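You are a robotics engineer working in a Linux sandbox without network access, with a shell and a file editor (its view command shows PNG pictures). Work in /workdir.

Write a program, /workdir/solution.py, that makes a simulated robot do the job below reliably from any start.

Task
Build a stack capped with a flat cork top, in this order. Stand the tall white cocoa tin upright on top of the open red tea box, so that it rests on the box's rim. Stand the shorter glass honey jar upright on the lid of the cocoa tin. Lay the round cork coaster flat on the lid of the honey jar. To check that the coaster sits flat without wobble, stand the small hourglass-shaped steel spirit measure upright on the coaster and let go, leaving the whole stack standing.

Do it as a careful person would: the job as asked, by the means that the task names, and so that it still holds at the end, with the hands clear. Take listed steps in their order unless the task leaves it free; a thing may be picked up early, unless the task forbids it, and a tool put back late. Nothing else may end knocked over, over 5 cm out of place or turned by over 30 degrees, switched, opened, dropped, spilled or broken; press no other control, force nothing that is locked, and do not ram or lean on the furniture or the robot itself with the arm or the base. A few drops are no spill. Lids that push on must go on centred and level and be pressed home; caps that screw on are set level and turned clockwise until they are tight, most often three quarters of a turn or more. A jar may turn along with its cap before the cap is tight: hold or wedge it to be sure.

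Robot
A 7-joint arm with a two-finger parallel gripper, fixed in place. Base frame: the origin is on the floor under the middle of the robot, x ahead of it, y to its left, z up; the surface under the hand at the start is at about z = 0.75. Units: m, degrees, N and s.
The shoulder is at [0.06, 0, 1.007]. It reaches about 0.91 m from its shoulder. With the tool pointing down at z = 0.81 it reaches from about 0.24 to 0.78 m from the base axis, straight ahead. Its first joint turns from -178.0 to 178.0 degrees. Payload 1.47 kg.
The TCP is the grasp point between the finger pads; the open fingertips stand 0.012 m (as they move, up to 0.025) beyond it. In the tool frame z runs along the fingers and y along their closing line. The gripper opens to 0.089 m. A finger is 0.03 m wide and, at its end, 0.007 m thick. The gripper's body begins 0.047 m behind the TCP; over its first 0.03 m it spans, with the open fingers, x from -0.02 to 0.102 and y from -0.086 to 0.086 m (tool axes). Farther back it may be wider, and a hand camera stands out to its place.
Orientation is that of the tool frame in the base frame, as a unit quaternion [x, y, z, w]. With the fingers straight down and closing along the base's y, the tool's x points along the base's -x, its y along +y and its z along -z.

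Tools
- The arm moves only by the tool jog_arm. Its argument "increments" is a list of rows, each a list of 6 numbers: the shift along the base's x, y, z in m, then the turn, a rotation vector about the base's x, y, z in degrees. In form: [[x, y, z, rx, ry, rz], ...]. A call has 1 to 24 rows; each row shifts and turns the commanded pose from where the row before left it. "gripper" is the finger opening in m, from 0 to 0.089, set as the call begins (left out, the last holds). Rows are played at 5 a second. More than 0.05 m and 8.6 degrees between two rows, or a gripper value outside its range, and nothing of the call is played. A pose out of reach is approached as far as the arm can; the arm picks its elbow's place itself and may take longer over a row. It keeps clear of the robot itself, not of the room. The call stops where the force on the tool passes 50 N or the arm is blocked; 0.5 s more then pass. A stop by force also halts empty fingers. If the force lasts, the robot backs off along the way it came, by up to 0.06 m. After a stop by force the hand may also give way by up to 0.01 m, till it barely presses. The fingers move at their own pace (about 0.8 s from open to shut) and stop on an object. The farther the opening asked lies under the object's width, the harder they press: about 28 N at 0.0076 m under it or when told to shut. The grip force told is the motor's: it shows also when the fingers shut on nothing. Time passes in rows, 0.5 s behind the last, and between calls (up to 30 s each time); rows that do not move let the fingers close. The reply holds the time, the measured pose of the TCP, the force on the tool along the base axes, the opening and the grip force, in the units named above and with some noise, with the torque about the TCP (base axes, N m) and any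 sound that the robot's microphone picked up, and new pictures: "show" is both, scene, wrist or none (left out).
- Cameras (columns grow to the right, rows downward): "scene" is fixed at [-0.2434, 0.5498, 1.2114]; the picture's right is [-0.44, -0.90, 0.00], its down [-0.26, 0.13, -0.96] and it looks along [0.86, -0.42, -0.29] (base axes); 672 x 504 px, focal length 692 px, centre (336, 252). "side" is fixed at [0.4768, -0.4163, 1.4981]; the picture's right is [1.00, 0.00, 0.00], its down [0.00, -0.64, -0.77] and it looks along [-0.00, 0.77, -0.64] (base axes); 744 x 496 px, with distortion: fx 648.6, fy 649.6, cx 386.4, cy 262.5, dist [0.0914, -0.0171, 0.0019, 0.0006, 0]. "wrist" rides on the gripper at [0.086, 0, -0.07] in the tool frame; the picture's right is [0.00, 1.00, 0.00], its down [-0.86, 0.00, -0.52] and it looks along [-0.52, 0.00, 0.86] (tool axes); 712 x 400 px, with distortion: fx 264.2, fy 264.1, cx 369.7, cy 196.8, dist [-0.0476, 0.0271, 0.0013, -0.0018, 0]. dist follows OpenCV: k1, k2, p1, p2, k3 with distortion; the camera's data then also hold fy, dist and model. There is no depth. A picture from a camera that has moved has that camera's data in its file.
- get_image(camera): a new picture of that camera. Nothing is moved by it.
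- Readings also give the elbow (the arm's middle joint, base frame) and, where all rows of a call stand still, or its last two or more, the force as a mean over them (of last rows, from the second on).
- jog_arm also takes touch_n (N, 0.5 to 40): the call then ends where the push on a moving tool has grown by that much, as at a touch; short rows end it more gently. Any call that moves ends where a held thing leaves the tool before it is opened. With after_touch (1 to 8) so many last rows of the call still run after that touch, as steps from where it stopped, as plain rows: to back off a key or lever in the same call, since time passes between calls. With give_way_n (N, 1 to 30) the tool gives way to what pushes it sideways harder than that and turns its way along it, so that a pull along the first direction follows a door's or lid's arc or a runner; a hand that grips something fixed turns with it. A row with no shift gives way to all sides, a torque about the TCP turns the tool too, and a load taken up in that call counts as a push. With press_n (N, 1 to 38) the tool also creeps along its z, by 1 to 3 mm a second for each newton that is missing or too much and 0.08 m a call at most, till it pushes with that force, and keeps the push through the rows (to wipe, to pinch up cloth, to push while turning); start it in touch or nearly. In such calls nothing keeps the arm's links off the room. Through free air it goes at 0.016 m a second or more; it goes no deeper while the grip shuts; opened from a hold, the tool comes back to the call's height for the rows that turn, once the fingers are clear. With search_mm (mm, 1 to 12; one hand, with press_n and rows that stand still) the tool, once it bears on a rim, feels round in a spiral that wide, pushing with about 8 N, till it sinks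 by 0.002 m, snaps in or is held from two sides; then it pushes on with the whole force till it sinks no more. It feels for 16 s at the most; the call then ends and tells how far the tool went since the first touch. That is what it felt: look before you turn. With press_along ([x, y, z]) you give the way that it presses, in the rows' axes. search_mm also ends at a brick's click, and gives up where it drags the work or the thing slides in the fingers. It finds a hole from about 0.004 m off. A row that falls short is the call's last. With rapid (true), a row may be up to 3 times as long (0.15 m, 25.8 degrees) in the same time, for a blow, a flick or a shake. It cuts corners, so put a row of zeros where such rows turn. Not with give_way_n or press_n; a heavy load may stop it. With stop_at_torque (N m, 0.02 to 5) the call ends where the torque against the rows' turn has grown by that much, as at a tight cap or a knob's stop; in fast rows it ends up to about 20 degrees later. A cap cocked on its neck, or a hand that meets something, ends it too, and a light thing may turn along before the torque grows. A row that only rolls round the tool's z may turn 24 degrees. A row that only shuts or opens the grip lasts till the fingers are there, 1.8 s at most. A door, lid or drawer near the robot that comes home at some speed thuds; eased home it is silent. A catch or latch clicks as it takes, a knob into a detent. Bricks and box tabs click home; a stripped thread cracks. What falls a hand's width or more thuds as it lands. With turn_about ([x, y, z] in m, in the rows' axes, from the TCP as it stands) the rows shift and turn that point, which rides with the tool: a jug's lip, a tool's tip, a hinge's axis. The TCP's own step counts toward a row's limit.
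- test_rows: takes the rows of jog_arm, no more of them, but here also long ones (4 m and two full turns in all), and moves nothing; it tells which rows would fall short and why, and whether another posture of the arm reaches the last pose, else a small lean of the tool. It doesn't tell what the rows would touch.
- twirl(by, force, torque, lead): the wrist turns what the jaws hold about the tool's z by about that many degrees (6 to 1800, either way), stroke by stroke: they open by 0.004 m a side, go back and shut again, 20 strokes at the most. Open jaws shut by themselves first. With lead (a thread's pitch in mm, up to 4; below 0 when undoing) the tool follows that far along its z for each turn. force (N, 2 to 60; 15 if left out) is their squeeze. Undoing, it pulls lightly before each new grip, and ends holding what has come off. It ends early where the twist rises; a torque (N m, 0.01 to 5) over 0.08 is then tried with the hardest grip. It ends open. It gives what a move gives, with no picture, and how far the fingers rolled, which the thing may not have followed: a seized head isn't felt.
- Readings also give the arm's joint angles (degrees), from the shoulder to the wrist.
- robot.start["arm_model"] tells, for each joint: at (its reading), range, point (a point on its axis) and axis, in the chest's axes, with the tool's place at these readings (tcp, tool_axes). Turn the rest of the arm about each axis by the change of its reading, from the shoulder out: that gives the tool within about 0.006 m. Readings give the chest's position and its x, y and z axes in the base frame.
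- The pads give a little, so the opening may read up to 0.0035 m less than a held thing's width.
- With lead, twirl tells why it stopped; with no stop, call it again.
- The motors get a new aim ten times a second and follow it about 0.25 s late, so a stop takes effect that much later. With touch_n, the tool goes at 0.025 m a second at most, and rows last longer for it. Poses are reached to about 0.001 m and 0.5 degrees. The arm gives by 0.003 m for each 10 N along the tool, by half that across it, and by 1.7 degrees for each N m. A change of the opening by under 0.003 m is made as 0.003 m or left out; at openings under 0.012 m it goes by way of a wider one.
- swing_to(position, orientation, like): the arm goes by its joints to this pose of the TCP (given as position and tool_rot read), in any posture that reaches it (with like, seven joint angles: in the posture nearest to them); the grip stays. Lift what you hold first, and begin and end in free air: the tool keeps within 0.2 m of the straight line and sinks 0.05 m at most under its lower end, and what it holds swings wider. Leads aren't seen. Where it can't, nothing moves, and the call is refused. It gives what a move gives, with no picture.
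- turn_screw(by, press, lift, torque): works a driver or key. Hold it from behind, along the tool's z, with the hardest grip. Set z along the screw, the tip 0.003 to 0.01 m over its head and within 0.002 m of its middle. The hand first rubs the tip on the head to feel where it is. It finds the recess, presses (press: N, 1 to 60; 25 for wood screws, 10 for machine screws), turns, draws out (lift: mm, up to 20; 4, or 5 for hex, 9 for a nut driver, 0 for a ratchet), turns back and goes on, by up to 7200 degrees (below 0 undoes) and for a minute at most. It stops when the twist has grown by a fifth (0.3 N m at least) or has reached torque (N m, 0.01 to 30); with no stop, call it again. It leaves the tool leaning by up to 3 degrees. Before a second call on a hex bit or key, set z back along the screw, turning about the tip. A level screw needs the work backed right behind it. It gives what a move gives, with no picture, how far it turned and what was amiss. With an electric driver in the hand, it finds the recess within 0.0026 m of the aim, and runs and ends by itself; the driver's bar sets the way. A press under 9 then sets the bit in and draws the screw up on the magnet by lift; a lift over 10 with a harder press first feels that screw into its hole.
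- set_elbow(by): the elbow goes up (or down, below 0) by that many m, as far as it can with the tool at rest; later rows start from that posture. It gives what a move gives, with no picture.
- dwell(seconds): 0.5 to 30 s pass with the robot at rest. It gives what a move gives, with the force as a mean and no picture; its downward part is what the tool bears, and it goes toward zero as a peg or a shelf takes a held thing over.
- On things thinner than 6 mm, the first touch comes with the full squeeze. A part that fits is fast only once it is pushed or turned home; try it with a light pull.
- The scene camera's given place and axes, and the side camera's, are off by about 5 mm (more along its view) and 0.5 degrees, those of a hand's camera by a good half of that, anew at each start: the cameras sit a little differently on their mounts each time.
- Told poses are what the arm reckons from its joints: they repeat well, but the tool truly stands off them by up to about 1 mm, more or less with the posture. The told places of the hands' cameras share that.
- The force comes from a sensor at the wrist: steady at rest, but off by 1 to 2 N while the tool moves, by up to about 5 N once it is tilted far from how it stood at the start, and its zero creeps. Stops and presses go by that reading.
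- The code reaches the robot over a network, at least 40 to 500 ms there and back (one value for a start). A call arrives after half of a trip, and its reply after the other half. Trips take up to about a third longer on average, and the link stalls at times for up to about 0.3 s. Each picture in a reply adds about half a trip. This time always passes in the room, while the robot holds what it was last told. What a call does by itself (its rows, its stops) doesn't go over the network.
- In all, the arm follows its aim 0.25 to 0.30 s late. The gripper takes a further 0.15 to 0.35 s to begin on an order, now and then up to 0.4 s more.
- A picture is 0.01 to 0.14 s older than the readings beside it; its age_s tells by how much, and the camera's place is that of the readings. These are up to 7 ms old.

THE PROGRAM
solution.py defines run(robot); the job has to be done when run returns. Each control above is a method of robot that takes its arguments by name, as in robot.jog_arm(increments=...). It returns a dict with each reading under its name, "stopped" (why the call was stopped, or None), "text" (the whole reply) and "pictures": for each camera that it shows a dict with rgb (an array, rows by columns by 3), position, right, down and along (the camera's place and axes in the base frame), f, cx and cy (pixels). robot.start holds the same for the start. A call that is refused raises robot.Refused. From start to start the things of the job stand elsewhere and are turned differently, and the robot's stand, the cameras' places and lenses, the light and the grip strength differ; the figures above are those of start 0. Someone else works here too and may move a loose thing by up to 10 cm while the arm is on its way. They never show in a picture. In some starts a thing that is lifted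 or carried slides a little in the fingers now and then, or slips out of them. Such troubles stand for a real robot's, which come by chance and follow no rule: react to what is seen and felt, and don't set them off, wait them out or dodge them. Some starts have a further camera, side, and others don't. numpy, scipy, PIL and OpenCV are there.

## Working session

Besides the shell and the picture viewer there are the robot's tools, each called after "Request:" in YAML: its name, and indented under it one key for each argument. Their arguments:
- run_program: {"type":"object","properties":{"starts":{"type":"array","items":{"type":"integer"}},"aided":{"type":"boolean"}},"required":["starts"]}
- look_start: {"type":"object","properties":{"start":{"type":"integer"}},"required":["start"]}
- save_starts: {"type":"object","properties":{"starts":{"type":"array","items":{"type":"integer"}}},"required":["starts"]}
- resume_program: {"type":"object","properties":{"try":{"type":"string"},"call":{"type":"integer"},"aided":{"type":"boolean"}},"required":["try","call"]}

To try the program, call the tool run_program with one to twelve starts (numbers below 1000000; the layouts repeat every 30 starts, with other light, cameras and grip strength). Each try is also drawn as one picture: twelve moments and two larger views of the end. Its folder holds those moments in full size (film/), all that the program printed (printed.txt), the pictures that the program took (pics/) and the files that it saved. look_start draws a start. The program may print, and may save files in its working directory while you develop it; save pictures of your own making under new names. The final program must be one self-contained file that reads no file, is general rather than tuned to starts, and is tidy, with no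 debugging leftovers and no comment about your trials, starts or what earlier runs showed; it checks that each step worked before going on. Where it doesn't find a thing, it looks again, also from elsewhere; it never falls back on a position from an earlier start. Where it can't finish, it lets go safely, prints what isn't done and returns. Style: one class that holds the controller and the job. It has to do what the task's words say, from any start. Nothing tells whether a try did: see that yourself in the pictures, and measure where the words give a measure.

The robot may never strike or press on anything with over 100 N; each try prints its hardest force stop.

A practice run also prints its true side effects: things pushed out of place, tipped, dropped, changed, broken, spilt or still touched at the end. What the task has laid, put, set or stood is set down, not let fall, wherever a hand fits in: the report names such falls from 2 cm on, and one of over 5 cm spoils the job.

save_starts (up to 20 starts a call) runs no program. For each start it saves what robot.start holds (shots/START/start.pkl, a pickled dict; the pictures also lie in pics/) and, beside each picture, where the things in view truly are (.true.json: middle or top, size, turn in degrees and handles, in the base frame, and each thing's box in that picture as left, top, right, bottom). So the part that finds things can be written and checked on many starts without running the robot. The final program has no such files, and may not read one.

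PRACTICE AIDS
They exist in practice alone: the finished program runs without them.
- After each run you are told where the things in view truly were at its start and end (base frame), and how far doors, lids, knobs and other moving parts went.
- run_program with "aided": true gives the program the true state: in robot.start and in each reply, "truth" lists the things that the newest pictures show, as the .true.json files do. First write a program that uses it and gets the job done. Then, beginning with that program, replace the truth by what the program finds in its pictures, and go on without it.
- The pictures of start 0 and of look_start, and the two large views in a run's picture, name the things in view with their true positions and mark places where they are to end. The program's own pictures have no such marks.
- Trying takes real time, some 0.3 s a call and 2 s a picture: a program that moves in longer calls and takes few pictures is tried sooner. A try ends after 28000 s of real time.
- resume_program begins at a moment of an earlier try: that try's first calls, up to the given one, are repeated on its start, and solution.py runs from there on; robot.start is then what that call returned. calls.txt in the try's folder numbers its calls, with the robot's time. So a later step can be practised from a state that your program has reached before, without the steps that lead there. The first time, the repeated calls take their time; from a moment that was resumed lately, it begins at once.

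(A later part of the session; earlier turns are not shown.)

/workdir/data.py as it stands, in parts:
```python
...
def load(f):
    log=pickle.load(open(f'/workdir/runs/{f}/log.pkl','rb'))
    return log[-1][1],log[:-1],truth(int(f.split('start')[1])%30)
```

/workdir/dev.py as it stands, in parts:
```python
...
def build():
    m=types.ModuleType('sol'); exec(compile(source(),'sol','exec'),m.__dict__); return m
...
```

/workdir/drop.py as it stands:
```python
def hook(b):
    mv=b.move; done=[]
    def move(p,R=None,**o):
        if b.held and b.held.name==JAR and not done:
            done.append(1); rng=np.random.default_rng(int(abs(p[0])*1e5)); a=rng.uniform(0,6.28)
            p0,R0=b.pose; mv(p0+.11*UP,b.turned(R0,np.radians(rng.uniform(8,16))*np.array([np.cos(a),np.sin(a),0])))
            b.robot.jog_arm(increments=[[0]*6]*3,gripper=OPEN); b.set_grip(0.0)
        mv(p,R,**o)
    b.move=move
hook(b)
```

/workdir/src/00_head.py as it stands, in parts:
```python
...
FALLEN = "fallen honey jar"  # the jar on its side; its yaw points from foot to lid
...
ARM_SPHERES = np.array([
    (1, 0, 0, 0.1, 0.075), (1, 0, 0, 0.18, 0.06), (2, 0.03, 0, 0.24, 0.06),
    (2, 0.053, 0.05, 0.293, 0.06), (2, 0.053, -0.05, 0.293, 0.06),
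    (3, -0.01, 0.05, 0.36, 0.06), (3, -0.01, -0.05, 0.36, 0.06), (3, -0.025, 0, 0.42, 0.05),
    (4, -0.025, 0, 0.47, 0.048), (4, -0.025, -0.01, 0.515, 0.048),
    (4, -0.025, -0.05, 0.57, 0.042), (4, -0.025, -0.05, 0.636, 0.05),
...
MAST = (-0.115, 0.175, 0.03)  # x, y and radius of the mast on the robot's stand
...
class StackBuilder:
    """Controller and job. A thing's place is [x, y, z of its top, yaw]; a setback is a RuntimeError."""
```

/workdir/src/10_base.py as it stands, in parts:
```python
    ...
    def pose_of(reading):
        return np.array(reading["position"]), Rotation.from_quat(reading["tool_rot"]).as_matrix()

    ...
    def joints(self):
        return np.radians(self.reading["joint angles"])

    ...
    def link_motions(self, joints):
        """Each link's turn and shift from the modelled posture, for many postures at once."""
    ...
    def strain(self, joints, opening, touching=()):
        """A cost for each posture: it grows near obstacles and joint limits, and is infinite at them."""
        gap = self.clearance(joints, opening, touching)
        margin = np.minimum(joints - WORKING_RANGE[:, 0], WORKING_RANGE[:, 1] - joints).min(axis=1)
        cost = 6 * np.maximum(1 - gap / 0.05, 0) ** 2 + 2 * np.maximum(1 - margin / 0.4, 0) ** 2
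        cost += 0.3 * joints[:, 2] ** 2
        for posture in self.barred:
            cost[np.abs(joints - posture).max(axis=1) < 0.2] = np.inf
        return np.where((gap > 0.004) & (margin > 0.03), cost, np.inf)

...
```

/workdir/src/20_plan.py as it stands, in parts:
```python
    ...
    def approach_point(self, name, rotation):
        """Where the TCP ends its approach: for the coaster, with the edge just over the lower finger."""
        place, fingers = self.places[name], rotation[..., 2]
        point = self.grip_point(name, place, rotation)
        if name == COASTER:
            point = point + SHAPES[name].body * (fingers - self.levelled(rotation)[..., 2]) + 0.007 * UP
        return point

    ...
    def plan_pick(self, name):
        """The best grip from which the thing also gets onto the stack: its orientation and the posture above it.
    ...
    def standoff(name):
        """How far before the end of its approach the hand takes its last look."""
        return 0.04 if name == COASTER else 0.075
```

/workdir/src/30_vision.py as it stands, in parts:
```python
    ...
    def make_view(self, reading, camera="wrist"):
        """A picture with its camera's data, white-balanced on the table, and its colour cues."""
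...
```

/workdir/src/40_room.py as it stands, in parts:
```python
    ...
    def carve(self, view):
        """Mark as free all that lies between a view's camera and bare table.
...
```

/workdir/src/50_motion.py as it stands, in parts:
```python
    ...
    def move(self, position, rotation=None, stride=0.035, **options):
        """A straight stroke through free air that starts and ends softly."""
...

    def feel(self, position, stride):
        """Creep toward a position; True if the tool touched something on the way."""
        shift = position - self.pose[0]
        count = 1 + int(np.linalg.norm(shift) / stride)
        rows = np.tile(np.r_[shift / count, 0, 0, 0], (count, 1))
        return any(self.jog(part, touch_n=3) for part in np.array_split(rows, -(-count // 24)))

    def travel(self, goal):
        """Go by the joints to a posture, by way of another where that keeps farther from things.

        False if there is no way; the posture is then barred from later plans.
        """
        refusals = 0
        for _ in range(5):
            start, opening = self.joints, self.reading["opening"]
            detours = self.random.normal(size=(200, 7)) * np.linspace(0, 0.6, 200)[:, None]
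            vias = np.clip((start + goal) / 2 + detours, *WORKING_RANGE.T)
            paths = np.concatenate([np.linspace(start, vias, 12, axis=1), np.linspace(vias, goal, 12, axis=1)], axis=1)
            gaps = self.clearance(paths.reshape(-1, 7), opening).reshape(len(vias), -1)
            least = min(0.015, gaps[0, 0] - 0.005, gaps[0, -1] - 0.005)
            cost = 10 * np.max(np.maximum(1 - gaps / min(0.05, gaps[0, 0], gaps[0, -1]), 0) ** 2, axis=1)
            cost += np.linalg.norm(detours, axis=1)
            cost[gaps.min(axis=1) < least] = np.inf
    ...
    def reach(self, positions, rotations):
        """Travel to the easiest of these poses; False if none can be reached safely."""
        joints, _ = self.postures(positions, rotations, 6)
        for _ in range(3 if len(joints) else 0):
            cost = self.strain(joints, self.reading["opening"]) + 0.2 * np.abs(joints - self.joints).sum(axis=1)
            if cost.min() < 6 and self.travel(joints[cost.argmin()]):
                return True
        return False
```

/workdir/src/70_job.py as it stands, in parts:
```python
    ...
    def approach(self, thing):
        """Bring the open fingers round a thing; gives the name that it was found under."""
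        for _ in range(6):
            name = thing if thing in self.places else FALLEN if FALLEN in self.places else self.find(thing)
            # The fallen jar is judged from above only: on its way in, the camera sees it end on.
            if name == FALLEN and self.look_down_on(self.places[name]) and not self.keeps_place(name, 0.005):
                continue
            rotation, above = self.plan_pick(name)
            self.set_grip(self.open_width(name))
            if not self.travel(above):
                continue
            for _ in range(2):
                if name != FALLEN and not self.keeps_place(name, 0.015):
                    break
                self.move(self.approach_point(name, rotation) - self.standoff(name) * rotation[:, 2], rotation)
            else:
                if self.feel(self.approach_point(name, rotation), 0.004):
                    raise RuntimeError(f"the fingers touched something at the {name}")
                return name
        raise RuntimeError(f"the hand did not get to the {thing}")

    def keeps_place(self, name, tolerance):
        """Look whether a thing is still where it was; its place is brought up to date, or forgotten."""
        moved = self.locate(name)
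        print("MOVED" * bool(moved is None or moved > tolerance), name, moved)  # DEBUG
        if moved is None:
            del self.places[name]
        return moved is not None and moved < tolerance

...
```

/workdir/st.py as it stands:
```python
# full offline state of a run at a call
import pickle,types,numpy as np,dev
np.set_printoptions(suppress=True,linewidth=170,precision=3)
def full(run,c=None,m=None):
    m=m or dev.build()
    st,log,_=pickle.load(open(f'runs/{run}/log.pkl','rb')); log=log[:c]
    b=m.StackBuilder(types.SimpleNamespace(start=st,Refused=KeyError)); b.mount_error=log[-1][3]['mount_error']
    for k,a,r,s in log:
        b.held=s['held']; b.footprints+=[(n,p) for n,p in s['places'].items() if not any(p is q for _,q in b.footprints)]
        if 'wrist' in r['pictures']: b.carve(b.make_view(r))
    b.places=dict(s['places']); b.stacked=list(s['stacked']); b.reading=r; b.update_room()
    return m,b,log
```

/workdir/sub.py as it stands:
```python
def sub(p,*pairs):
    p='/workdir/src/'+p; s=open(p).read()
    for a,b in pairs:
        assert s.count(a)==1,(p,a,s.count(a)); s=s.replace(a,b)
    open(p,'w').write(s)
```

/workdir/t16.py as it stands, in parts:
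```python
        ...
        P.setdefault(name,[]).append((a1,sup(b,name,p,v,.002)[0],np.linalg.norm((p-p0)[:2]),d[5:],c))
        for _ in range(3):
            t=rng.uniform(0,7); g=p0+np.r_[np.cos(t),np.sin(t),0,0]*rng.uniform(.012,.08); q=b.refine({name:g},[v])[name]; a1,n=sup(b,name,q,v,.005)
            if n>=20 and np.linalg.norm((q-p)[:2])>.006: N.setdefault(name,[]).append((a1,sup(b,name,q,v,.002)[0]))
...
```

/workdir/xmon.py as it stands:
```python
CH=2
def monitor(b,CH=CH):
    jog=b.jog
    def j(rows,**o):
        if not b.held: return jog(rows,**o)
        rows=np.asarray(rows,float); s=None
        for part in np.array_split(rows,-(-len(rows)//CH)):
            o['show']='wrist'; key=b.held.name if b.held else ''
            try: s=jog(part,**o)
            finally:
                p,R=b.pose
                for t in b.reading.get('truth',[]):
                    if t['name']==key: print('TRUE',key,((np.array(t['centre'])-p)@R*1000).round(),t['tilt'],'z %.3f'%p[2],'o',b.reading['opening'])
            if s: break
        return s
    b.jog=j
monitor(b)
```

View /workdir/view/a.jpg

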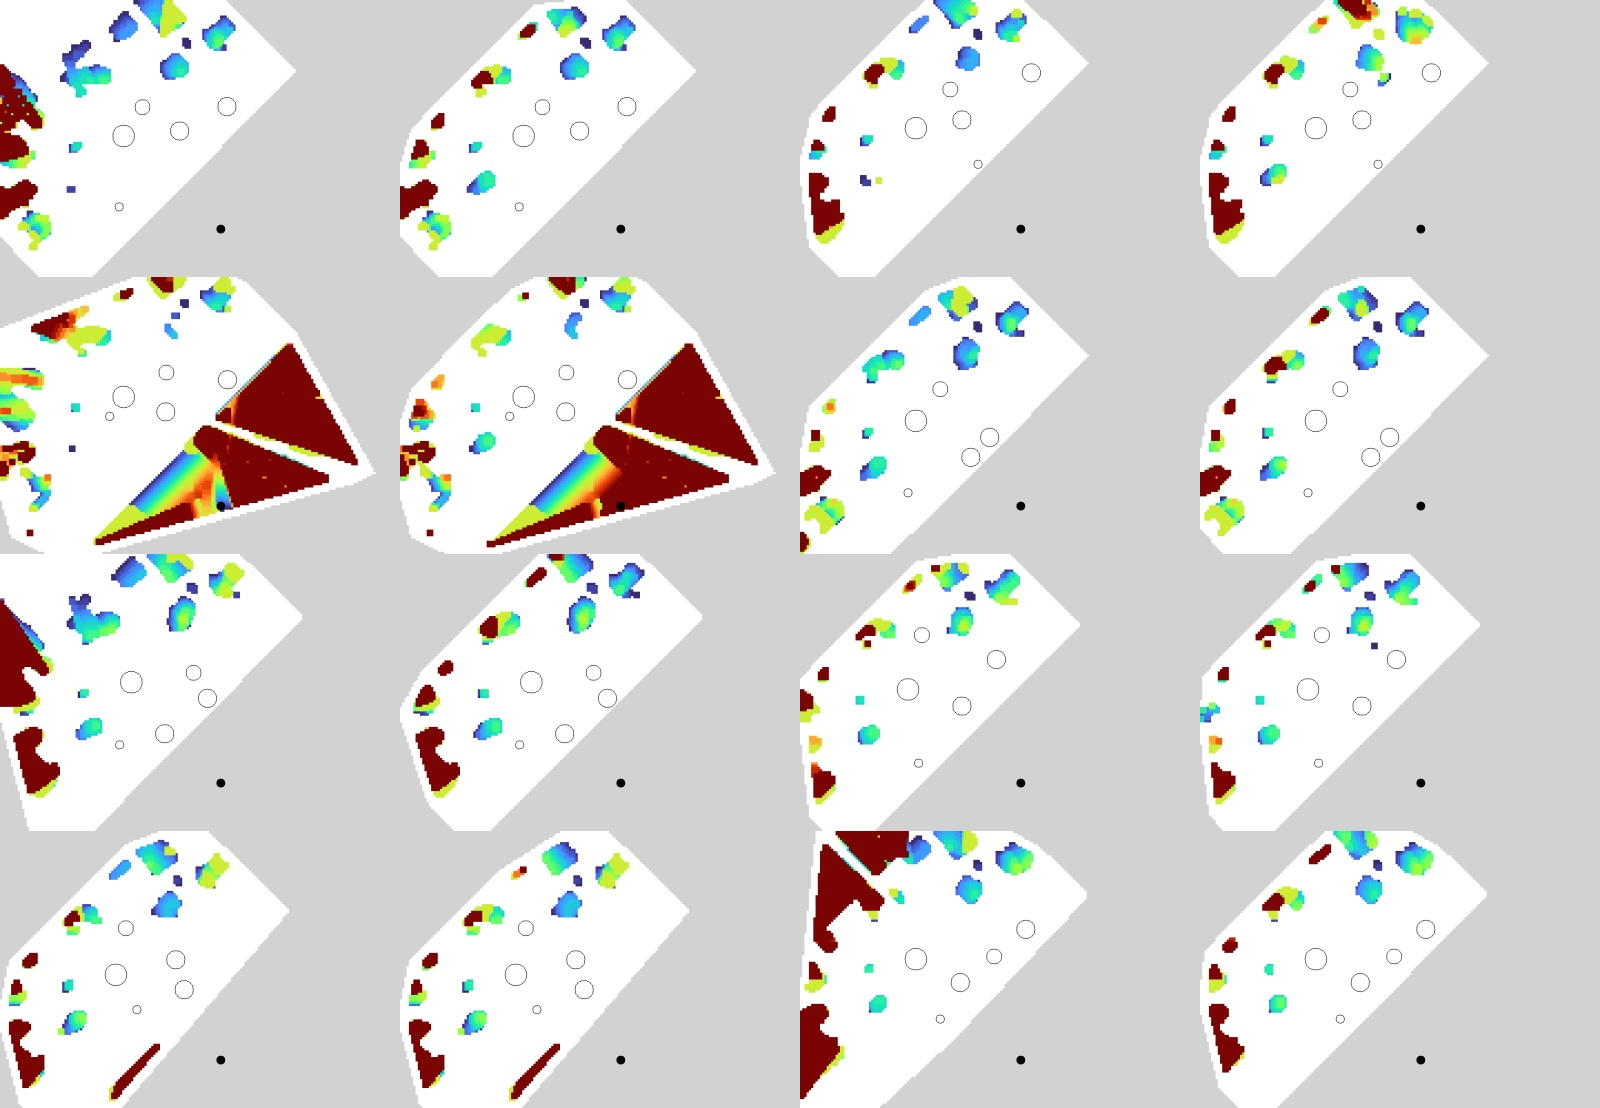

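```bash
cd /workdir && cat > t28.py <<'EOF'
# plan costs with maps from the overview only, and from all steep views
import sys,pickle,numpy as np,dev,types,glob,io,contextlib,re
m=dev.build()
for run in sorted(sum([glob.glob('runs/'+a+'*') for a in sys.argv[1:]],[])):
    st,log,_=pickle.load(open(f'{run}/log.pkl','rb')); plans=[]; c=0
    for l in open(f'{run}/dbg.txt'):
        if l.startswith('  #'): c=int(l.split()[0][1:])
        if l.startswith('PLAN') and ('coaster' in l or 'measure' in l): plans.append((c,m.COASTER if 'coaster' in l else m.MEASURE))
    out=[]
    for mode in (0,1):
        b=m.StackBuilder(types.SimpleNamespace(start=st,Refused=KeyError)); b.mount_error=log[-1][3]['mount_error']
        for n,(k,a,r,s) in enumerate(log):
            for c,name in plans:
                if c==n:
                    b.places=dict(s['places']); b.stacked=list(s['stacked']); b.held=None; b.reading=log[n-1][2]
                    f=io.StringIO()
                    with contextlib.redirect_stdout(f):
                        try: b.plan_pick(name)
                        except RuntimeError: pass
                    t=f.getvalue(); out.append(name[:1]+'!'*t.count('NOPLAN')+' '+' '.join(re.findall(r'cost (\S+) \S+ 0 (\d+)',t)[0] if 'cost' in t else []))
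            b.held=s['held']; b.footprints+=[(x,p) for x,p in s['places'].items() if not any(p is q for _,q in b.footprints)]
            if 'wrist' in r['pictures'] and (mode or not s['places']): b.carve(b.make_view(r))
        out.append('|')
    print(run[5:],'  '.join(out),flush=True)
EOF
(python3 t28.py 021 > /tmp/a.txt 2>&1 &) ; time python3 t28.py 019 027_start52 027_start53 027_start54 027_start57 027_start58; sleep 5; cat /tmp/a.txt
```

```text
019_start18 c 2.10 78  s 4.54 62  s 4.19 62  s 3.59 62  |  c 2.10 78  s 4.09 68  s 3.99 68  s 3.59 62  |
019_start19 c 2.30 78  s 3.71 62  s 3.38 62  s 3.50 62  |  c 3.27 71  s 7.94 55  s 3.75 68  s 3.50 62  |
019_start20 c 2.24 71  s 3.31 62  |  c 2.24 71  s 3.31 62  |
019_start21 c 2.05 71  s 4.28 68  |  c 2.05 71  s 4.28 68  |
019_start22 c 2.36 78  s 4.43 62  s 4.64 62  s 4.05 62  |  c 2.36 78  s 4.43 62  s 4.64 62  s 4.05 62  |
019_start23 c 2.34 78  s 3.08 62  |  c 2.34 78  s 3.08 62  |
019_start24 c 2.07 78  s 2.97 62  s 2.77 62  s 2.81 62  |  c 2.07 78  s 2.97 62  s 2.77 62  s 2.81 62  |
019_start25 c 2.23 78  s 8.85 62  |  c 2.19 78  s 8.85 62  |
019_start26 c 2.19 71  s 3.10 62  |  c 2.19 71  s 3.10 62  |
019_start27 c 2.11 71  s 3.28 62  s 2.87 62  |  c 2.11 71  s 3.28 62  s 2.87 62  |
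019_start28 c 2.05 71  s 6.39 68  s 5.55 68  s 3.15 62  |  c 2.05 71  s 3.22 68  s 2.73 62  s 2.65 62  |
019_start29 c 2.14 78  s 3.26 62  s 2.89 62  s 2.98 62  |  c 2.14 78  s 3.26 62  s 2.89 62  s 2.98 62  |
027_start52 c 2.38 78  s 4.49 68  |  c 2.38 78  s 4.49 68  |
027_start53 c 2.29 78  s 3.05 62  |  c 2.29 78  s 3.05 62  |
027_start54 c 2.16 71  s 2.90 62  |  c 2.16 71  s 2.90 62  |
027_start57 c 2.07 78  s 3.29 62  |  c 2.07 78  s 3.29 62  |
027_start58 c 2.00 71  s 2.96 62  |  c 2.00 71  s 2.96 62  |
021_start40 c 5.10 57  s 2.79 62  |  c 5.10 57  s 2.79 62  |
021_start41 c 4.25 57  s 2.90 62  |  c 4.19 57  s 2.90 62  |
021_start42 c 2.45 78  s 3.63 62  |  c 2.41 78  s 3.63 62  |
021_start43 c 2.08 71  s 4.02 68  |  c 2.08 71  s 4.02 68  |
021_start44 c 2.63 64  s 4.23 62  |  c 2.63 64  s 4.23 62  |
021_start45 |  |
021_start46 c 2.29 78  s 4.20 62  |  c 2.29 78  s 4.20 62  |
021_start47 c 4.73 57  s 3.32 62  |  c 4.73 57  s 3.03 62  |
021_start48 c 2.07 78  s 4.38 62  |  c 2.07 78  s 4.18 68  |
021_start49 c 2.34 78  c 2.02 71  |  c 2.34 78  c 2.02 71  |
021_start50 c 2.23 71  s 3.28 62  |  c 2.23 71  s 3.28 62  |
021_start51 |  |
real	3m41.869s
user	3m34.605s
sys	0m6.491s
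```

```bash
cd /workdir && cat src/40_room.py | head -30 && grep -n "carve\|clipped" src/*.py dev.py st.py; ls drop.on
```

```text
    # ------------------------------------------------------------------ the room

    def carve(self, view):
        """Mark as free all that lies between a view's camera and bare table.

        Views that look level show walls rather than the table, and in glare only wide plain areas can be trusted.
        """
        if view.axes[2, 2] > -0.7:
            return
        smooth = cv2.GaussianBlur(view.rgb, (0, 0), 1.3)
        grey = smooth.mean(axis=2)
        slope = np.hypot(*(cv2.Sobel(smooth, -1, dx, 1 - dx, scale=0.125) for dx in (0, 1))).max(axis=2)
        plain = (np.ptp(smooth, axis=2) < 0.09 * grey) & (slope < 0.026) & (grey > 0.35) & (view.usable > 0)
        plain = self.wide_parts(plain & ~view.clipped, 13) | self.wide_parts(plain, 61)
        pixels = self.project(view, self.voxels.reshape(-1, MAP_SIZE[2], 3))
        self.free |= self.sample(self.largest_part(plain), pixels).reshape(MAP_SIZE) > 0
        self.seen += self.sample(view.usable, pixels).reshape(MAP_SIZE)

    @staticmethod
    def wide_parts(mask, width):
        disc = cv2.getStructuringElement(cv2.MORPH_ELLIPSE, (width, width))
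        return cv2.morphologyEx(mask.astype(np.uint8), cv2.MORPH_OPEN, disc, borderValue=0)

    @staticmethod
    def largest_part(mask):
        labels = ndimage.label(mask)[0]
        return (labels == 1 + np.bincount(labels.ravel(), minlength=2)[1:].argmax()).astype(np.uint8)

    @staticmethod
src/30_vision.py:23:        unclipped = sample[sample.max(axis=1) <= max(250, sample.max(axis=1).min())]
src/30_vision.py:24:        white = np.median(unclipped, axis=0)
src/30_vision.py:34:        view.clipped = cv2.GaussianBlur(rgb.max(axis=2), (0, 0), 1.3) > 249
src/40_room.py:4:    def carve(self, view):
src/40_room.py:15:        plain = self.wide_parts(plain & ~view.clipped, 13) | self.wide_parts(plain, 61)
src/60_look.py:20:            self.carve(views[-1])
src/60_look.py:112:                self.carve(view)
dev.py:34:            if 'wrist' in r['pictures']: b.carve(b.make_view(r))
st.py:10:        if 'wrist' in r['pictures']: b.carve(b.make_view(r))
drop.on
```

```bash
cd /workdir && cat > e2.py <<'EOF'
from sub import sub
sub('40_room.py',('''        """Mark as free all that lies between a view's camera and bare table.

        Views that look level show walls rather than the table, and in glare only wide plain areas can be trusted.
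        """
        if view.axes[2, 2] > -0.7:
            return
''','''        """Mark as free all that lies between a view's camera and bare table; in glare only wide areas count."""
'''))
sub('60_look.py',('''                self.carve(view)
                return np''','''                return np'''))
sub('10_base.py',('max(axis=1) < 0.2] = np.inf','max(axis=1) < 0.3] = np.inf'))
sub('50_motion.py',('''    def feel(self''','''    def probe(self, position, rotation, stride):
        """A slow stroke among things. At a touch the hand goes back, and its posture is barred from later plans."""
        start = self.pose
        try:
            self.move(position, rotation, stride, touch_n=4)
        except RuntimeError:
            self.barred.append(self.joints)
            self.move(*start)
            raise

    def feel(self'''))
sub('70_job.py',('''            if not self.travel(above):
                continue
            for _ in range(2):
                if name != FALLEN and not self.keeps_place(name, 0.015):
                    break
                self.move(self.approach_point(name, rotation) - self.standoff(name) * rotation[:, 2], rotation)
            else:
                if self.feel(self.approach_point(name, rotation), 0.004):
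                    raise RuntimeError(f"the fingers touched something at the {name}")
                return name
        raise RuntimeError(f"the hand did not get to the {thing}")
''','''            if self.travel(above) and self.close_in(name, rotation):
                return name
        raise RuntimeError(f"the hand did not get to the {thing}")

    def close_in(self, name, rotation):
        """Go down to a thing, looking at it twice on the way; False if it is no longer where it was."""
        for _ in range(2):
            if name != FALLEN and not self.keeps_place(name, 0.015):
                return False
            self.probe(self.approach_point(name, rotation) - self.standoff(name) * rotation[:, 2], rotation, 0.01)
        self.probe(self.approach_point(name, rotation), rotation, 0.005)
        return True
'''))
for f,a in (('dev.py',"            if 'wrist' in r['pictures']: b.carve"),('st.py',"        if 'wrist' in r['pictures']: b.carve")):
    s=open(f).read(); assert a in s
    open(f,'w').write(s.replace(a,a.replace("['pictures']:","['pictures'] and abs(r['position'][2]-1.15)<.003 and not b.held:")))
EOF
python3 e2.py && python3 dev.py && python3 -c "import solution" && echo ok
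```

```text
ok
```

Request:
run_program:
  starts: [45,52,55,57]

```text
start 45: the program ran to its end; ended at 55 s after 26 calls; force stops 0; side effects: none; picture: runs/029_start45/film.png
truly, at the start (base frame, m): cocoa tin middle [0.446, 0.1, 0.813], turned 39.0 degrees; tea box middle [0.541, 0.257, 0.789], turned -121.0 degrees; honey jar middle [0.663, 0.318, 0.798], turned 37.0 degrees; lid middle [0.446, 0.1, 0.87], turned 39.0 degrees; coaster middle [0.551, 0.439, 0.815], turned -45.0 degrees; lid middle [0.663, 0.318, 0.842], turned 37.0 degrees; spirit measure middle [0.387, 0.295, 0.794], turned -80.0 degrees
truly, at the end (base frame, m): cocoa tin middle [0.446, 0.1, 0.813], turned 39.0 degrees; tea box middle [0.541, 0.257, 0.789], turned -121.0 degrees; honey jar middle [0.663, 0.318, 0.798], turned 37.0 degrees; lid middle [0.446, 0.1, 0.87], turned 39.0 degrees; coaster middle [0.551, 0.439, 0.815], turned -45.0 degrees; lid middle [0.663, 0.318, 0.842], turned 37.0 degrees; spirit measure middle [0.387, 0.295, 0.794], turned -80.0 degrees; dial middle [0.551, 0.439, 0.798], turned to 0.0 degrees (shut 0.0, open 355.0); kitchen timer middle [0.551, 0.439, 0.767], turned -45.0 degrees; bar spoon middle [0.838, 0.046, 0.754], turned 133.0 degrees; green ice cream ball middle [0.827, 0.207, 0.779], turned -5.0 degrees; blue ice cream ball middle [0.836, 0.172, 0.779], turned 35.0 degrees
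truly, parts that move: dial turns from 0 (shut) to 355 (open) degrees: 0 at the start, 0 to 0 on the way, 0 at the end
CRASH Traceback (most recent call last):

start 52: the program ran to its end; ended at 57 s after 27 calls; force stops 0; side effects: none; picture: runs/029_start52/film.png
truly, at the start (base frame, m): cocoa tin middle [0.629, -0.028, 0.813], turned -55.0 degrees; tea box middle [0.484, 0.249, 0.789], turned -175.0 degrees; honey jar middle [0.663, 0.245, 0.798], turned -53.0 degrees; lid middle [0.629, -0.028, 0.87], turned -55.0 degrees; coaster middle [0.551, 0.439, 0.815], turned -45.0 degrees; lid middle [0.663, 0.245, 0.842], turned -53.0 degrees; spirit measure middle [0.465, 0.501, 0.794], turned -145.0 degrees
truly, at the end (base frame, m): cocoa tin middle [0.629, -0.028, 0.813], turned -55.0 degrees; tea box middle [0.484, 0.249, 0.789], turned -175.0 degrees; honey jar middle [0.663, 0.245, 0.798], turned -53.0 degrees; lid middle [0.629, -0.028, 0.87], turned -55.0 degrees; coaster middle [0.551, 0.439, 0.815], turned -45.0 degrees; lid middle [0.663, 0.245, 0.842], turned -53.0 degrees; spirit measure middle [0.465, 0.501, 0.794], turned -145.0 degrees; bar spoon middle [0.838, 0.046, 0.754], turned 133.0 degrees; blue ice cream ball middle [0.836, 0.172, 0.779], turned 35.0 degrees; green ice cream ball middle [0.827, 0.207, 0.779], turned -5.0 degrees; green ice cream ball middle [0.857, 0.174, 0.767], turned -165.0 degrees; blue ice cream ball middle [0.84, 0.193, 0.767], turned 155.0 degrees; small bowl middle [0.863, 0.198, 0.773], turned -45.0 degrees; green ice cream ball middle [0.879, 0.18, 0.767], turned -5.0 degrees; green ice cream ball middle [0.863, 0.198, 0.767], turned -45.0 degrees; green ice cream ball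 middle [0.845, 0.216, 0.767], turned 115.0 degrees
truly, parts that move: dial turns from 0 (shut) to 355 (open) degrees: 0 at the start, 0 to 0 on the way, 0 at the end; syrup pump slides from 0 (shut) to 13 (open) mm: -0 at the start, -0 to -0 on the way, -0 at the end
CRASH Traceback (most recent call last):

start 55: the program ran to its end; ended at 66 s after 38 calls; force stops 0; side effects: none; picture: runs/029_start55/film.png
truly, at the start (base frame, m): cocoa tin middle [0.325, 0.076, 0.813], turned 48.0 degrees; tea box middle [0.321, 0.386, 0.789], turned -119.0 degrees; honey jar middle [0.764, 0.213, 0.798], turned -54.0 degrees; lid middle [0.325, 0.076, 0.87], turned 48.0 degrees; coaster middle [0.55, 0.52, 0.815], turned -90.0 degrees; lid middle [0.764, 0.213, 0.842], turned -54.0 degrees; spirit measure middle [0.411, 0.521, 0.794], turned -51.0 degrees; dial middle [0.55, 0.52, 0.798], turned to 0.0 degrees (shut 0.0, open 355.0)
truly, at the end (base frame, m): cocoa tin middle [0.325, 0.076, 0.813], turned 48.0 degrees; tea box middle [0.321, 0.386, 0.789], turned -119.0 degrees; honey jar middle [0.764, 0.213, 0.798], turned -54.0 degrees; lid middle [0.325, 0.076, 0.87], turned 48.0 degrees; coaster middle [0.55, 0.52, 0.815], turned -90.0 degrees; lid middle [0.764, 0.213, 0.842], turned -54.0 degrees; spirit measure middle [0.411, 0.521, 0.794], turned -51.0 degrees; bar spoon middle [0.475, 0.04, 0.754], turned 88.0 degrees; blue ice cream ball middle [0.563, 0.13, 0.779], turned -10.0 degrees; green ice cream ball middle [0.578, 0.117, 0.767], turned 150.0 degrees; green ice cream ball middle [0.581, 0.162, 0.779], turned -50.0 degrees; blue ice cream ball middle [0.58, 0.142, 0.767], turned 110.0 degrees; green ice cream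 ball middle [0.599, 0.105, 0.767], turned -50.0 degrees; small bowl middle [0.6, 0.13, 0.773], turned -90.0 degrees; green ice cream ball middle [0.6, 0.13, 0.767], turned -90.0 degrees; green ice cream ball middle [0.618, 0.098, 0.779], turned -170.0 degrees
truly, parts that move: dial turns from 0 (shut) to 355 (open) degrees: 0 at the start, 0 to 0 on the way, 0 at the end
BARRED CRASH Traceback (most recent call last):

start 57: the program ran to its end; ended at 50 s after 27 calls; force stops 0; side effects: none; picture: runs/029_start57/film.png
truly, at the start (base frame, m): cocoa tin middle [0.651, -0.021, 0.813], turned -46.0 degrees; tea box middle [0.411, 0.274, 0.789], turned -25.0 degrees; honey jar middle [0.527, 0.121, 0.798], turned 145.0 degrees; lid middle [0.651, -0.021, 0.87], turned -46.0 degrees; coaster middle [0.516, 0.474, 0.815], turned -45.0 degrees; lid middle [0.527, 0.121, 0.842], turned 145.0 degrees; spirit measure middle [0.246, 0.364, 0.794], turned -40.0 degrees
truly, at the end (base frame, m): cocoa tin middle [0.651, -0.021, 0.813], turned -46.0 degrees; tea box middle [0.411, 0.274, 0.789], turned -25.0 degrees; honey jar middle [0.527, 0.121, 0.798], turned 145.0 degrees; lid middle [0.651, -0.021, 0.87], turned -46.0 degrees; coaster middle [0.516, 0.474, 0.815], turned -45.0 degrees; lid middle [0.527, 0.121, 0.842], turned 145.0 degrees; spirit measure middle [0.246, 0.364, 0.794], turned -40.0 degrees; bar spoon middle [0.803, 0.082, 0.754], turned 133.0 degrees; blue ice cream ball middle [0.801, 0.208, 0.779], turned 35.0 degrees; green ice cream ball middle [0.821, 0.209, 0.767], turned -165.0 degrees; green ice cream ball middle [0.791, 0.243, 0.779], turned -5.0 degrees; blue ice cream ball middle [0.805,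 0.228, 0.767], turned 155.0 degrees; green ice cream ball middle [0.844, 0.215, 0.767], turned -5.0 degrees; small bowl middle [0.827, 0.234, 0.773], turned -45.0 degrees; green ice cream ball middle [0.828, 0.234, 0.767], turned -45.0 degrees; green ice cream ball middle [0.81, 0.251, 0.767], turned 115.0 degrees
truly, parts that move: dial turns from 0 (shut) to 355 (open) degrees: 0 at the start, 0 to 0 on the way, 0 at the end
CRASH Traceback (most recent call last):
```

```bash
cd /workdir && tail -8 runs/029_start45/dbg.txt | cut -c1-200; sed -i 's/def move(p,R=None,\*\*o):/def move(p,R=None,*x,**o):/; s/^        mv(p,R,\*\*o)/        mv(p,R,*x,**o)/' drop.py; cat drop.py; grep -B3 -A3 BARRED runs/029_start55/dbg.txt | cut -c1-200
```

```text
  File "solution.py", line 986, in close_in
    self.probe(self.approach_point(name, rotation) - self.standoff(name) * rotation[:, 2], rotation, 0.01)
    ~~~~~~~~~~^^^^^^^^^^^^^^^^^^^^^^^^^^^^^^^^^^^^^^^^^^^^^^^^^^^^^^^^^^^^^^^^^^^^^^^^^^^^^^^^^^^^^^^^^^^^
  File "solution.py", line 773, in probe
    self.move(position, rotation, stride, touch_n=4)
    ~~~~~~~~~^^^^^^^^^^^^^^^^^^^^^^^^^^^^^^^^^^^^^^^
TypeError: hook.<locals>.move() takes from 1 to 2 positional arguments but 3 were given

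def hook(b):
    mv=b.move; done=[]
    def move(p,R=None,*x,**o):
        if b.held and b.held.name==JAR and not done:
            done.append(1); rng=np.random.default_rng(int(abs(p[0])*1e5)); a=rng.uniform(0,6.28)
            p0,R0=b.pose; mv(p0+.11*UP,b.turned(R0,np.radians(rng.uniform(8,16))*np.array([np.cos(a),np.sin(a),0])))
            b.robot.jog_arm(increments=[[0]*6]*3,gripper=OPEN); b.set_grip(0.0)
        mv(p,R,*x,**o)
    b.move=move
hook(b)
TRAVEL 174 0.55 0.006 [-73. -52.  24. 130.  29.  80. -27.]
  #21 swing 0 {} t 33.0 [0.3831, -0.1358, 1.0896] [-75 -50  32 134  36  77 -42] F [0.1, -0.3, -0.6] T [0.04, 0.0, 0.01] o 0.0888  
REFUSED
BARRED
TRAVEL 0 0.01 0.025 [-36.   3.  40.  98.  -3.  44.   2.]
  #22 swing 0 {} t 34.7 [0.5233, -0.0996, 1.1279] [-53 -22  34 116  14  61 -18] F [0.2, -0.1, -0.3] T [0.02, 0.02, 0.01] o 0.0888  
  #23 swing 0 {} t 36.8 [0.6791, 0.0327, 1.1506] [-37   3  42  98  -3  44   2] F [0.3, 0.0, 0.0] T [0.0, 0.05, 0.0] o 0.0888  
```

```bash
cd /workdir && sed -n 22,56p runs/029_start55/dbg.txt | cut -c1-150; python3 - <<'EOF'
from st import *
m,b,log=full('029_start55',20)
print(b.shoulder, b.joints.round(2))
EOF
```

```text
  #15 jog_a 1 {'show': 'wrist'} t 23.1 [0.3895, 0.0175, 1.1499] [  3 -45   0 131   0  72   0] F [-0.2, -0.2, 0.0] T [0.02, -0.01, 0.02] o 0.0888  
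TRAVEL 127 1.12 0.006 [-73. -52.  24. 130.  29.  80. -27.]
  #16 swing 0 {} t 25.2 [0.3307, -0.0864, 0.9761] [-30 -33   9 144   7  75 -26] F [0.2, 0.1, -0.2] T [-0.03, 0.04, 0.01] o 0.0888  
  #17 swing 0 {} t 26.8 [0.2063, -0.0959, 0.8601] [-67 -21  21 156  15  79 -54] F [0.1, 0.1, -0.4] T [-0.01, 0.03, 0.04] o 0.0888  
REFUSED
TRAVEL 60 0.22 0.006 [-73. -52.  24. 130.  29.  80. -27.]
  #18 swing 0 {} t 28.2 [0.3016, -0.1943, 0.9616] [-66 -33  20 146  19  68 -43] F [0.1, 0.2, -0.1] T [-0.04, 0.02, 0.01] o 0.0888  
REFUSED
TRAVEL 143 0.36 0.006 [-73. -52.  24. 130.  29.  80. -27.]
  #19 swing 0 {} t 29.7 [0.3711, -0.1081, 1.0218] [-65 -31  25 134  32  84 -30] F [-0.1, -0.1, -0.1] T [0.0, -0.01, 0.01] o 0.0888  
REFUSED
TRAVEL 175 0.64 0.006 [-73. -52.  24. 130.  29.  80. -27.]
  #20 swing 0 {} t 31.2 [0.2078, -0.0194, 0.9801] [-62 -35  33 143  16 110 -23] F [0.4, -0.1, -0.7] T [0.03, 0.09, 0.03] o 0.0888  
REFUSED
TRAVEL 174 0.55 0.006 [-73. -52.  24. 130.  29.  80. -27.]
  #21 swing 0 {} t 33.0 [0.3831, -0.1358, 1.0896] [-75 -50  32 134  36  77 -42] F [0.1, -0.3, -0.6] T [0.04, 0.0, 0.01] o 0.0888  
REFUSED
BARRED
TRAVEL 0 0.01 0.025 [-36.   3.  40.  98.  -3.  44.   2.]
  #22 swing 0 {} t 34.7 [0.5233, -0.0996, 1.1279] [-53 -22  34 116  14  61 -18] F [0.2, -0.1, -0.3] T [0.02, 0.02, 0.01] o 0.0888  
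  #23 swing 0 {} t 36.8 [0.6791, 0.0327, 1.1506] [-37   3  42  98  -3  44   2] F [0.3, 0.0, 0.0] T [0.0, 0.05, 0.0] o 0.0888  
  #24 jog_a 1 {'show': 'wrist'} t 38.5 [0.6791, 0.0328, 1.1505] [-37   3  42  98  -3  44   2] F [0.4, 0.0, 0.1] T [0.0, 0.07, -0.01] o 0.0888  
TRAVEL 31 0.41 0.034 [ -4. -47. -13. 131. -15.  74.  14.]
  #25 swing 0 {} t 40.5 [0.5064, -0.1304, 1.088] [-16 -19   4 123 -10  55   4] F [-0.1, -0.8, 0.1] T [0.11, 0.02, 0.01] o 0.0888  
  #26 swing 0 {} t 42.1 [0.3537, -0.1496, 1.1503] [ -4 -47 -13 131 -14  74  13] F [0.2, -0.2, -0.4] T [0.03, 0.02, 0.0] o 0.0888  
  #27 jog_a 1 {'show': 'wrist'} t 43.0 [0.354, -0.1495, 1.1505] [ -4 -46 -13 131 -14  74  13] F [0.3, -0.3, -0.5] T [0.04, 0.04, 0.0] o 0.0888  
TRAVEL 0 0.0 0.035 [63.  2.  0. 98.  0. 44. -0.]
  #28 swing 0 {} t 45.0 [0.5028, 0.1609, 1.1785] [ 28 -22  -5 115  -7  59   7] F [0.2, -0.2, -0.1] T [0.02, 0.04, 0.02] o 0.0888  
  #29 swing 0 {} t 47.5 [0.3424, 0.5515, 1.1501] [57  2  6 98  0 44  0] F [0.3, 0.3, 0.0] T [-0.08, 0.04, 0.03] o 0.0888  
  #30 jog_a 1 {'show': 'wrist'} t 49.2 [0.3403, 0.5532, 1.1501] [58  3  6 98 -1 44  1] F [-0.5, 0.3, -0.8] T [-0.01, -0.08, -0.03] o 0.0888  
PEAKS tea box [0.75, 0.49, 0.48, 0.44]
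PEAKS cocoa tin [0.79]
PEAKS honey jar [0.79, 0.52]
PEAKS coaster [0.85, 0.47]
PEAKS spirit measure [0.81, 0.48, 0.44]
[0.06  0.    1.007] [-1.09 -0.61  0.58  2.5   0.28  1.93 -0.4 ]
```

```bash
cd /workdir && grep -c REFUSED runs/0[12]*/dbg.txt | grep -v ":0"; grep -h -i "refus" runs/029_start55/calls.txt | cut -c1-400 | head; grep -h -B3 -A2 REFUSED runs/0{19,20,21,27,28}*/dbg.txt | cut -c1-110 | head -60
```

```text
runs/027_start55/dbg.txt:7
runs/027_start57/dbg.txt:4
runs/028_start55/dbg.txt:3
runs/028_start61/dbg.txt:4
runs/029_start55/dbg.txt:5
TRAVEL 91 1.02 0.013 [-73. -52.  24. 130.  29.  80. -27.]
  #16 swing 0 {} t 24.5 [0.3372, -0.0587, 1.018] [-22 -32   6 137   7  83 -10] F [0.4, 0.0, -0.5] T [-0.01, 0.
  #17 swing 0 {} t 25.9 [0.2506, -0.0759, 0.9424] [-47 -20  10 142  14  95 -21] F [0.7, 0.8, -0.4] T [-0.07, 0
REFUSED it found no way there; nothing moved
TRAVEL 15 0.14 0.016 [-73. -52.  24. 130.  29.  80. -27.]
  #18 swing 0 {} t 27.2 [0.3029, -0.1358, 0.9925] [-62 -31  17 139  21  86 -24] F [0.3, 0.3, -0.5] T [-0.04, 0
REFUSED it found no way there; nothing moved
TRAVEL 1 0.03 0.015 [-73. -52.  24. 130.  29.  80. -27.]
  #19 swing 0 {} t 28.4 [0.3318, -0.1545, 1.0688] [-64 -41  18 135  24  82 -24] F [0.0, -0.2, 0.0] T [0.01, 0.
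REFUSED it found no way there; nothing moved
Setback: the arm found no free way.
  #20 jog_a 4 {'gripper': 0.089} t 30.0 [0.3316, -0.1543, 1.0679] [-64 -41  18 135  24  82 -24] F [0.0, -0.2, 
--
  #84 swing 0 {} t 152.3 [0.6641, -0.1422, 1.1499] [  0   3 -14  98   1  44  -1] F [0.0, -0.2, -1.1] T [-0.01,
  #85 jog_a 1 {'show': 'wrist'} t 153.1 [0.6637, -0.1418, 1.1501] [  0   3 -14  98   1  44  -1] F [0.4, -0.3, 
TRAVEL 0 0.0 0.009 [-43. -45.  -0. 131.   0.  72.  -0.]
REFUSED it found no way there; nothing moved
TRAVEL 0 0.0 0.009 [-43. -45.  -0. 131.   0.  72.  -0.]
REFUSED it found no way there; nothing moved
TRAVEL 0 0.0 0.009 [-43. -45.  -0. 131.   0.  72.  -0.]
REFUSED it found no way there; nothing moved
TRAVEL 0 0.0 0.009 [-43. -45.  -0. 131.   0.  72.  -0.]
REFUSED it found no way there; nothing moved
Setback: the arm found no free way.
  #86 jog_a 4 {'gripper': 0.089} t 155.6 [0.6637, -0.1418, 1.1502] [  0   3 -14  98   1  44  -1] F [0.4, -0.2,
--
  #99 jog_a 4 {'gripper': 0.0} t 170.4 [0.4283, 0.1099, 0.7858] [ 13  14  20 138 128 -20  82] F [0.4, 0.0, -0.
  #100 jog_a 6 {} t 172.2 [0.4282, 0.1093, 0.8655] [ -5   5  33 130 156 -31  48] F [0.0, 0.0, -5.4] T [0.0, 0.
TRAVEL 0 0.0 0.042 [  -1.  -26.   14.  146.   88.   66. -115.]
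REFUSED it found no way there; nothing moved
TRAVEL 0 0.0 0.042 [  -1.  -26.   14.  146.   88.   66. -115.]
REFUSED it found no way there; nothing moved
TRAVEL 0 0.0 0.042 [  -1.  -26.   14.  146.   88.   66. -115.]
REFUSED it found no way there; nothing moved
TRAVEL 0 0.0 0.042 [  -1.  -26.   14.  146.   88.   66. -115.]
REFUSED it found no way there; nothing moved
Setback: the arm found no free way.
TRAVEL 0 0.0 0.042 [ -5.   5.  33. 130. 156. -31.  48.]
--
TRAVEL 91 0.97 0.013 [-73. -52.  24. 130.  29.  80. -27.]
  #16 swing 0 {} t 24.8 [0.3371, -0.0591, 1.0177] [-23 -32   6 137   7  83 -11] F [0.1, 0.4, 0.0] T [-0.07, 0.
  #17 swing 0 {} t 26.1 [0.2511, -0.0764, 0.9425] [-49 -20  12 142  14  95 -22] F [0.3, 0.3, -0.2] T [-0.05, 0
REFUSED it found no way there; nothing moved
TRAVEL 6 0.12 0.015 [-73. -52.  24. 130.  29.  80. -27.]
  #18 swing 0 {} t 27.4 [0.3174, -0.1373, 1.0275] [-59 -34  16 136  20  86 -22] F [0.2, -0.2, 0.2] T [0.01, 0.
REFUSED it found no way there; nothing moved
TRAVEL 9 0.07 0.016 [-73. -52.  24. 130.  29.  80. -27.]
  #19 swing 0 {} t 28.6 [0.33, -0.1715, 1.0932] [-65 -41  18 131  20  82 -23] F [0.2, 0.2, -0.1] T [-0.04, 0.0
REFUSED it found no way there; nothing moved
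Setback: the arm found no free way.
  #20 jog_a 4 {'gripper': 0.089} t 30.3 [0.3298, -0.1714, 1.0927] [-65 -41  18 131  20  82 -23] F [0.0, 0.3, -
--
  #86 jog_a 1 {'show': 'wrist'} t 164.9 [0.4361, 0.4926, 1.1502] [51  2  2 98  0 44  0] F [-0.2, 0.2, -0.5] T 
TRAVEL 9 0.07 0.009 [-44. -45.   4. 131.   4.  72.  -4.]
  #87 swing 0 {} t 167.9 [0.5357, 0.0676, 1.1771] [  3 -20   3 113   4  58  -1] F [-0.3, 0.1, -0.5] T [-0.02, 
REFUSED it found no way there; nothing moved
TRAVEL 4 0.04 0.009 [-44. -45.   4. 131.   4.  72.  -4.]
  #88 swing 0 {} t 169.4 [0.4558, -0.1081, 1.1619] [-19 -31   2 122   4  64  -2] F [-0.6, 0.2, 0.1] T [-0.05, 
REFUSED it found no way there; nothing moved
TRAVEL 0 0.01 0.009 [-44. -45.   4. 131.   4.  72.  -4.]
```

```bash
cd /workdir && cat > t29.py <<'EOF'
import sys,pickle,numpy as np,dev,types,glob
m=dev.build(); np.set_printoptions(suppress=True,precision=3,linewidth=170); out=[]
def gap(b,J):
    turns,shifts=b.link_motions(J)
    arm=np.einsum("nkij,kj->nki", turns[:, b.sphere_links], b.sphere_centres) + shifts[:, b.sphere_links]
    g=np.linalg.norm(arm[...,:2]-m.MAST[:2],axis=-1)-m.MAST[2]-m.ARM_SPHERES[:,4]
    return g.min(1),g.argmin(1),arm
for run in sorted(glob.glob('runs/0[12]*')):
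    try: st,log,_=pickle.load(open(f'{run}/log.pkl','rb'))
    except Exception: continue
    b=m.StackBuilder(types.SimpleNamespace(start=st,Refused=KeyError))
    J=np.radians([l[2]['joint angles'] for l in log]); g,k,arm=gap(b,J); i=g.argmin()
    out.append((g[i].round(3),run[5:],i+1,log[i][0],k[i],np.degrees(J[i]).round(),arm[i,k[i]]))
for o in sorted(out,key=lambda o:o[0])[:14]: print(*o)
print(gap(b,np.radians([[-73,-52,24,130,29,80,-27],[-43,-45,0,131,0,72,0]]))[:2])
EOF
python3 t29.py
```

```text
Traceback (most recent call last):
  File "/workdir/t29.py", line 12, in <module>
    J=np.radians([l[2]['joint angles'] for l in log]); g,k,arm=gap(b,J); i=g.argmin()
                  ~~~~^^^^^^^^^^^^^^^^
KeyError: 'joint angles'
```

```bash
cd /workdir && sed -i "s/    b=m.StackBuilder/    log=[l for l in log if 'joint angles' in l[2]]\n    b=m.StackBuilder/" t29.py && python3 t29.py
```

```text
-0.003 028_start55 23 jog_arm 3 [-19. -45.  -8. 131.  -9.  72.   8.] [-0.085  0.093  1.255]
0.001 027_start55 22 swing_to 3 [-16. -46.  -8. 131.  -9.  72.   8.] [-0.089  0.087  1.254]
0.005 013_start5 30 jog_arm 5 [ 17. -14.  64.  93. -29. 126. 121.] [-0.052  0.104  1.35 ]
0.007 019_start18 137 jog_arm 3 [ 95.  35.  15.  72. -81. 137. 114.] [-0.02   0.194  1.224]
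0.011 021_start50 28 swing_to 5 [100.   3.   6.  98.  -0.  44.   0.] [-0.028  0.124  1.346]
0.011 021_start51 240 swing_to 5 [97.  3. 11. 98. -1. 44.  1.] [-0.029  0.122  1.347]
0.012 020_start24 26 jog_arm 5 [85.  3. 26. 99. -2. 44.  1.] [-0.029  0.119  1.347]
0.013 019_start19 17 swing_to 5 [81.  3. 29. 99. -2. 44.  1.] [-0.027  0.121  1.347]
0.013 027_start57 73 swing_to 5 [98.  3.  6. 98. -1. 45.  0.] [-0.023  0.128  1.346]
0.013 028_start57 76 swing_to 5 [98.  3.  6. 98. -1. 44.  1.] [-0.024  0.127  1.346]
0.013 028_start60 23 jog_arm 5 [84.  3. 24. 98. -2. 44.  1.] [-0.027  0.122  1.347]
0.014 027_start58 77 swing_to 5 [86.  3. 20. 98. -2. 45.  1.] [-0.023  0.126  1.347]
0.015 019_start21 19 jog_arm 5 [76.  3. 33. 98. -2. 44.  2.] [-0.025  0.122  1.347]
0.015 020_start18 19 swing_to 5 [91.  3. 14. 98. -1. 44.  1.] [-0.022  0.126  1.347]
(array([ 0.007, -0.002]), array([4, 3]))
```

```bash
cd /workdir && cat > e3.py <<'EOF'
from sub import sub
sub('50_motion.py',('''            cost = self.strain(joints, self.reading["opening"]) + 0.2 * np.abs(joints - self.joints).sum(axis=1)
            if cost.min() < 6 and self.travel(joints[cost.argmin()]):
''','''            strain = self.strain(joints, self.reading["opening"])
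            cost = np.where(strain < 3, strain, np.inf) + 0.2 * np.abs(joints - self.joints).sum(axis=1)
            if np.isfinite(cost.min()) and self.travel(joints[cost.argmin()]):
'''),('''        for _ in range(5):
            start, opening''','''        for _ in range(3):
            start, opening'''))
EOF
python3 e3.py && python3 dev.py && python3 -c "import solution" && echo ok
```

```text
ok
```

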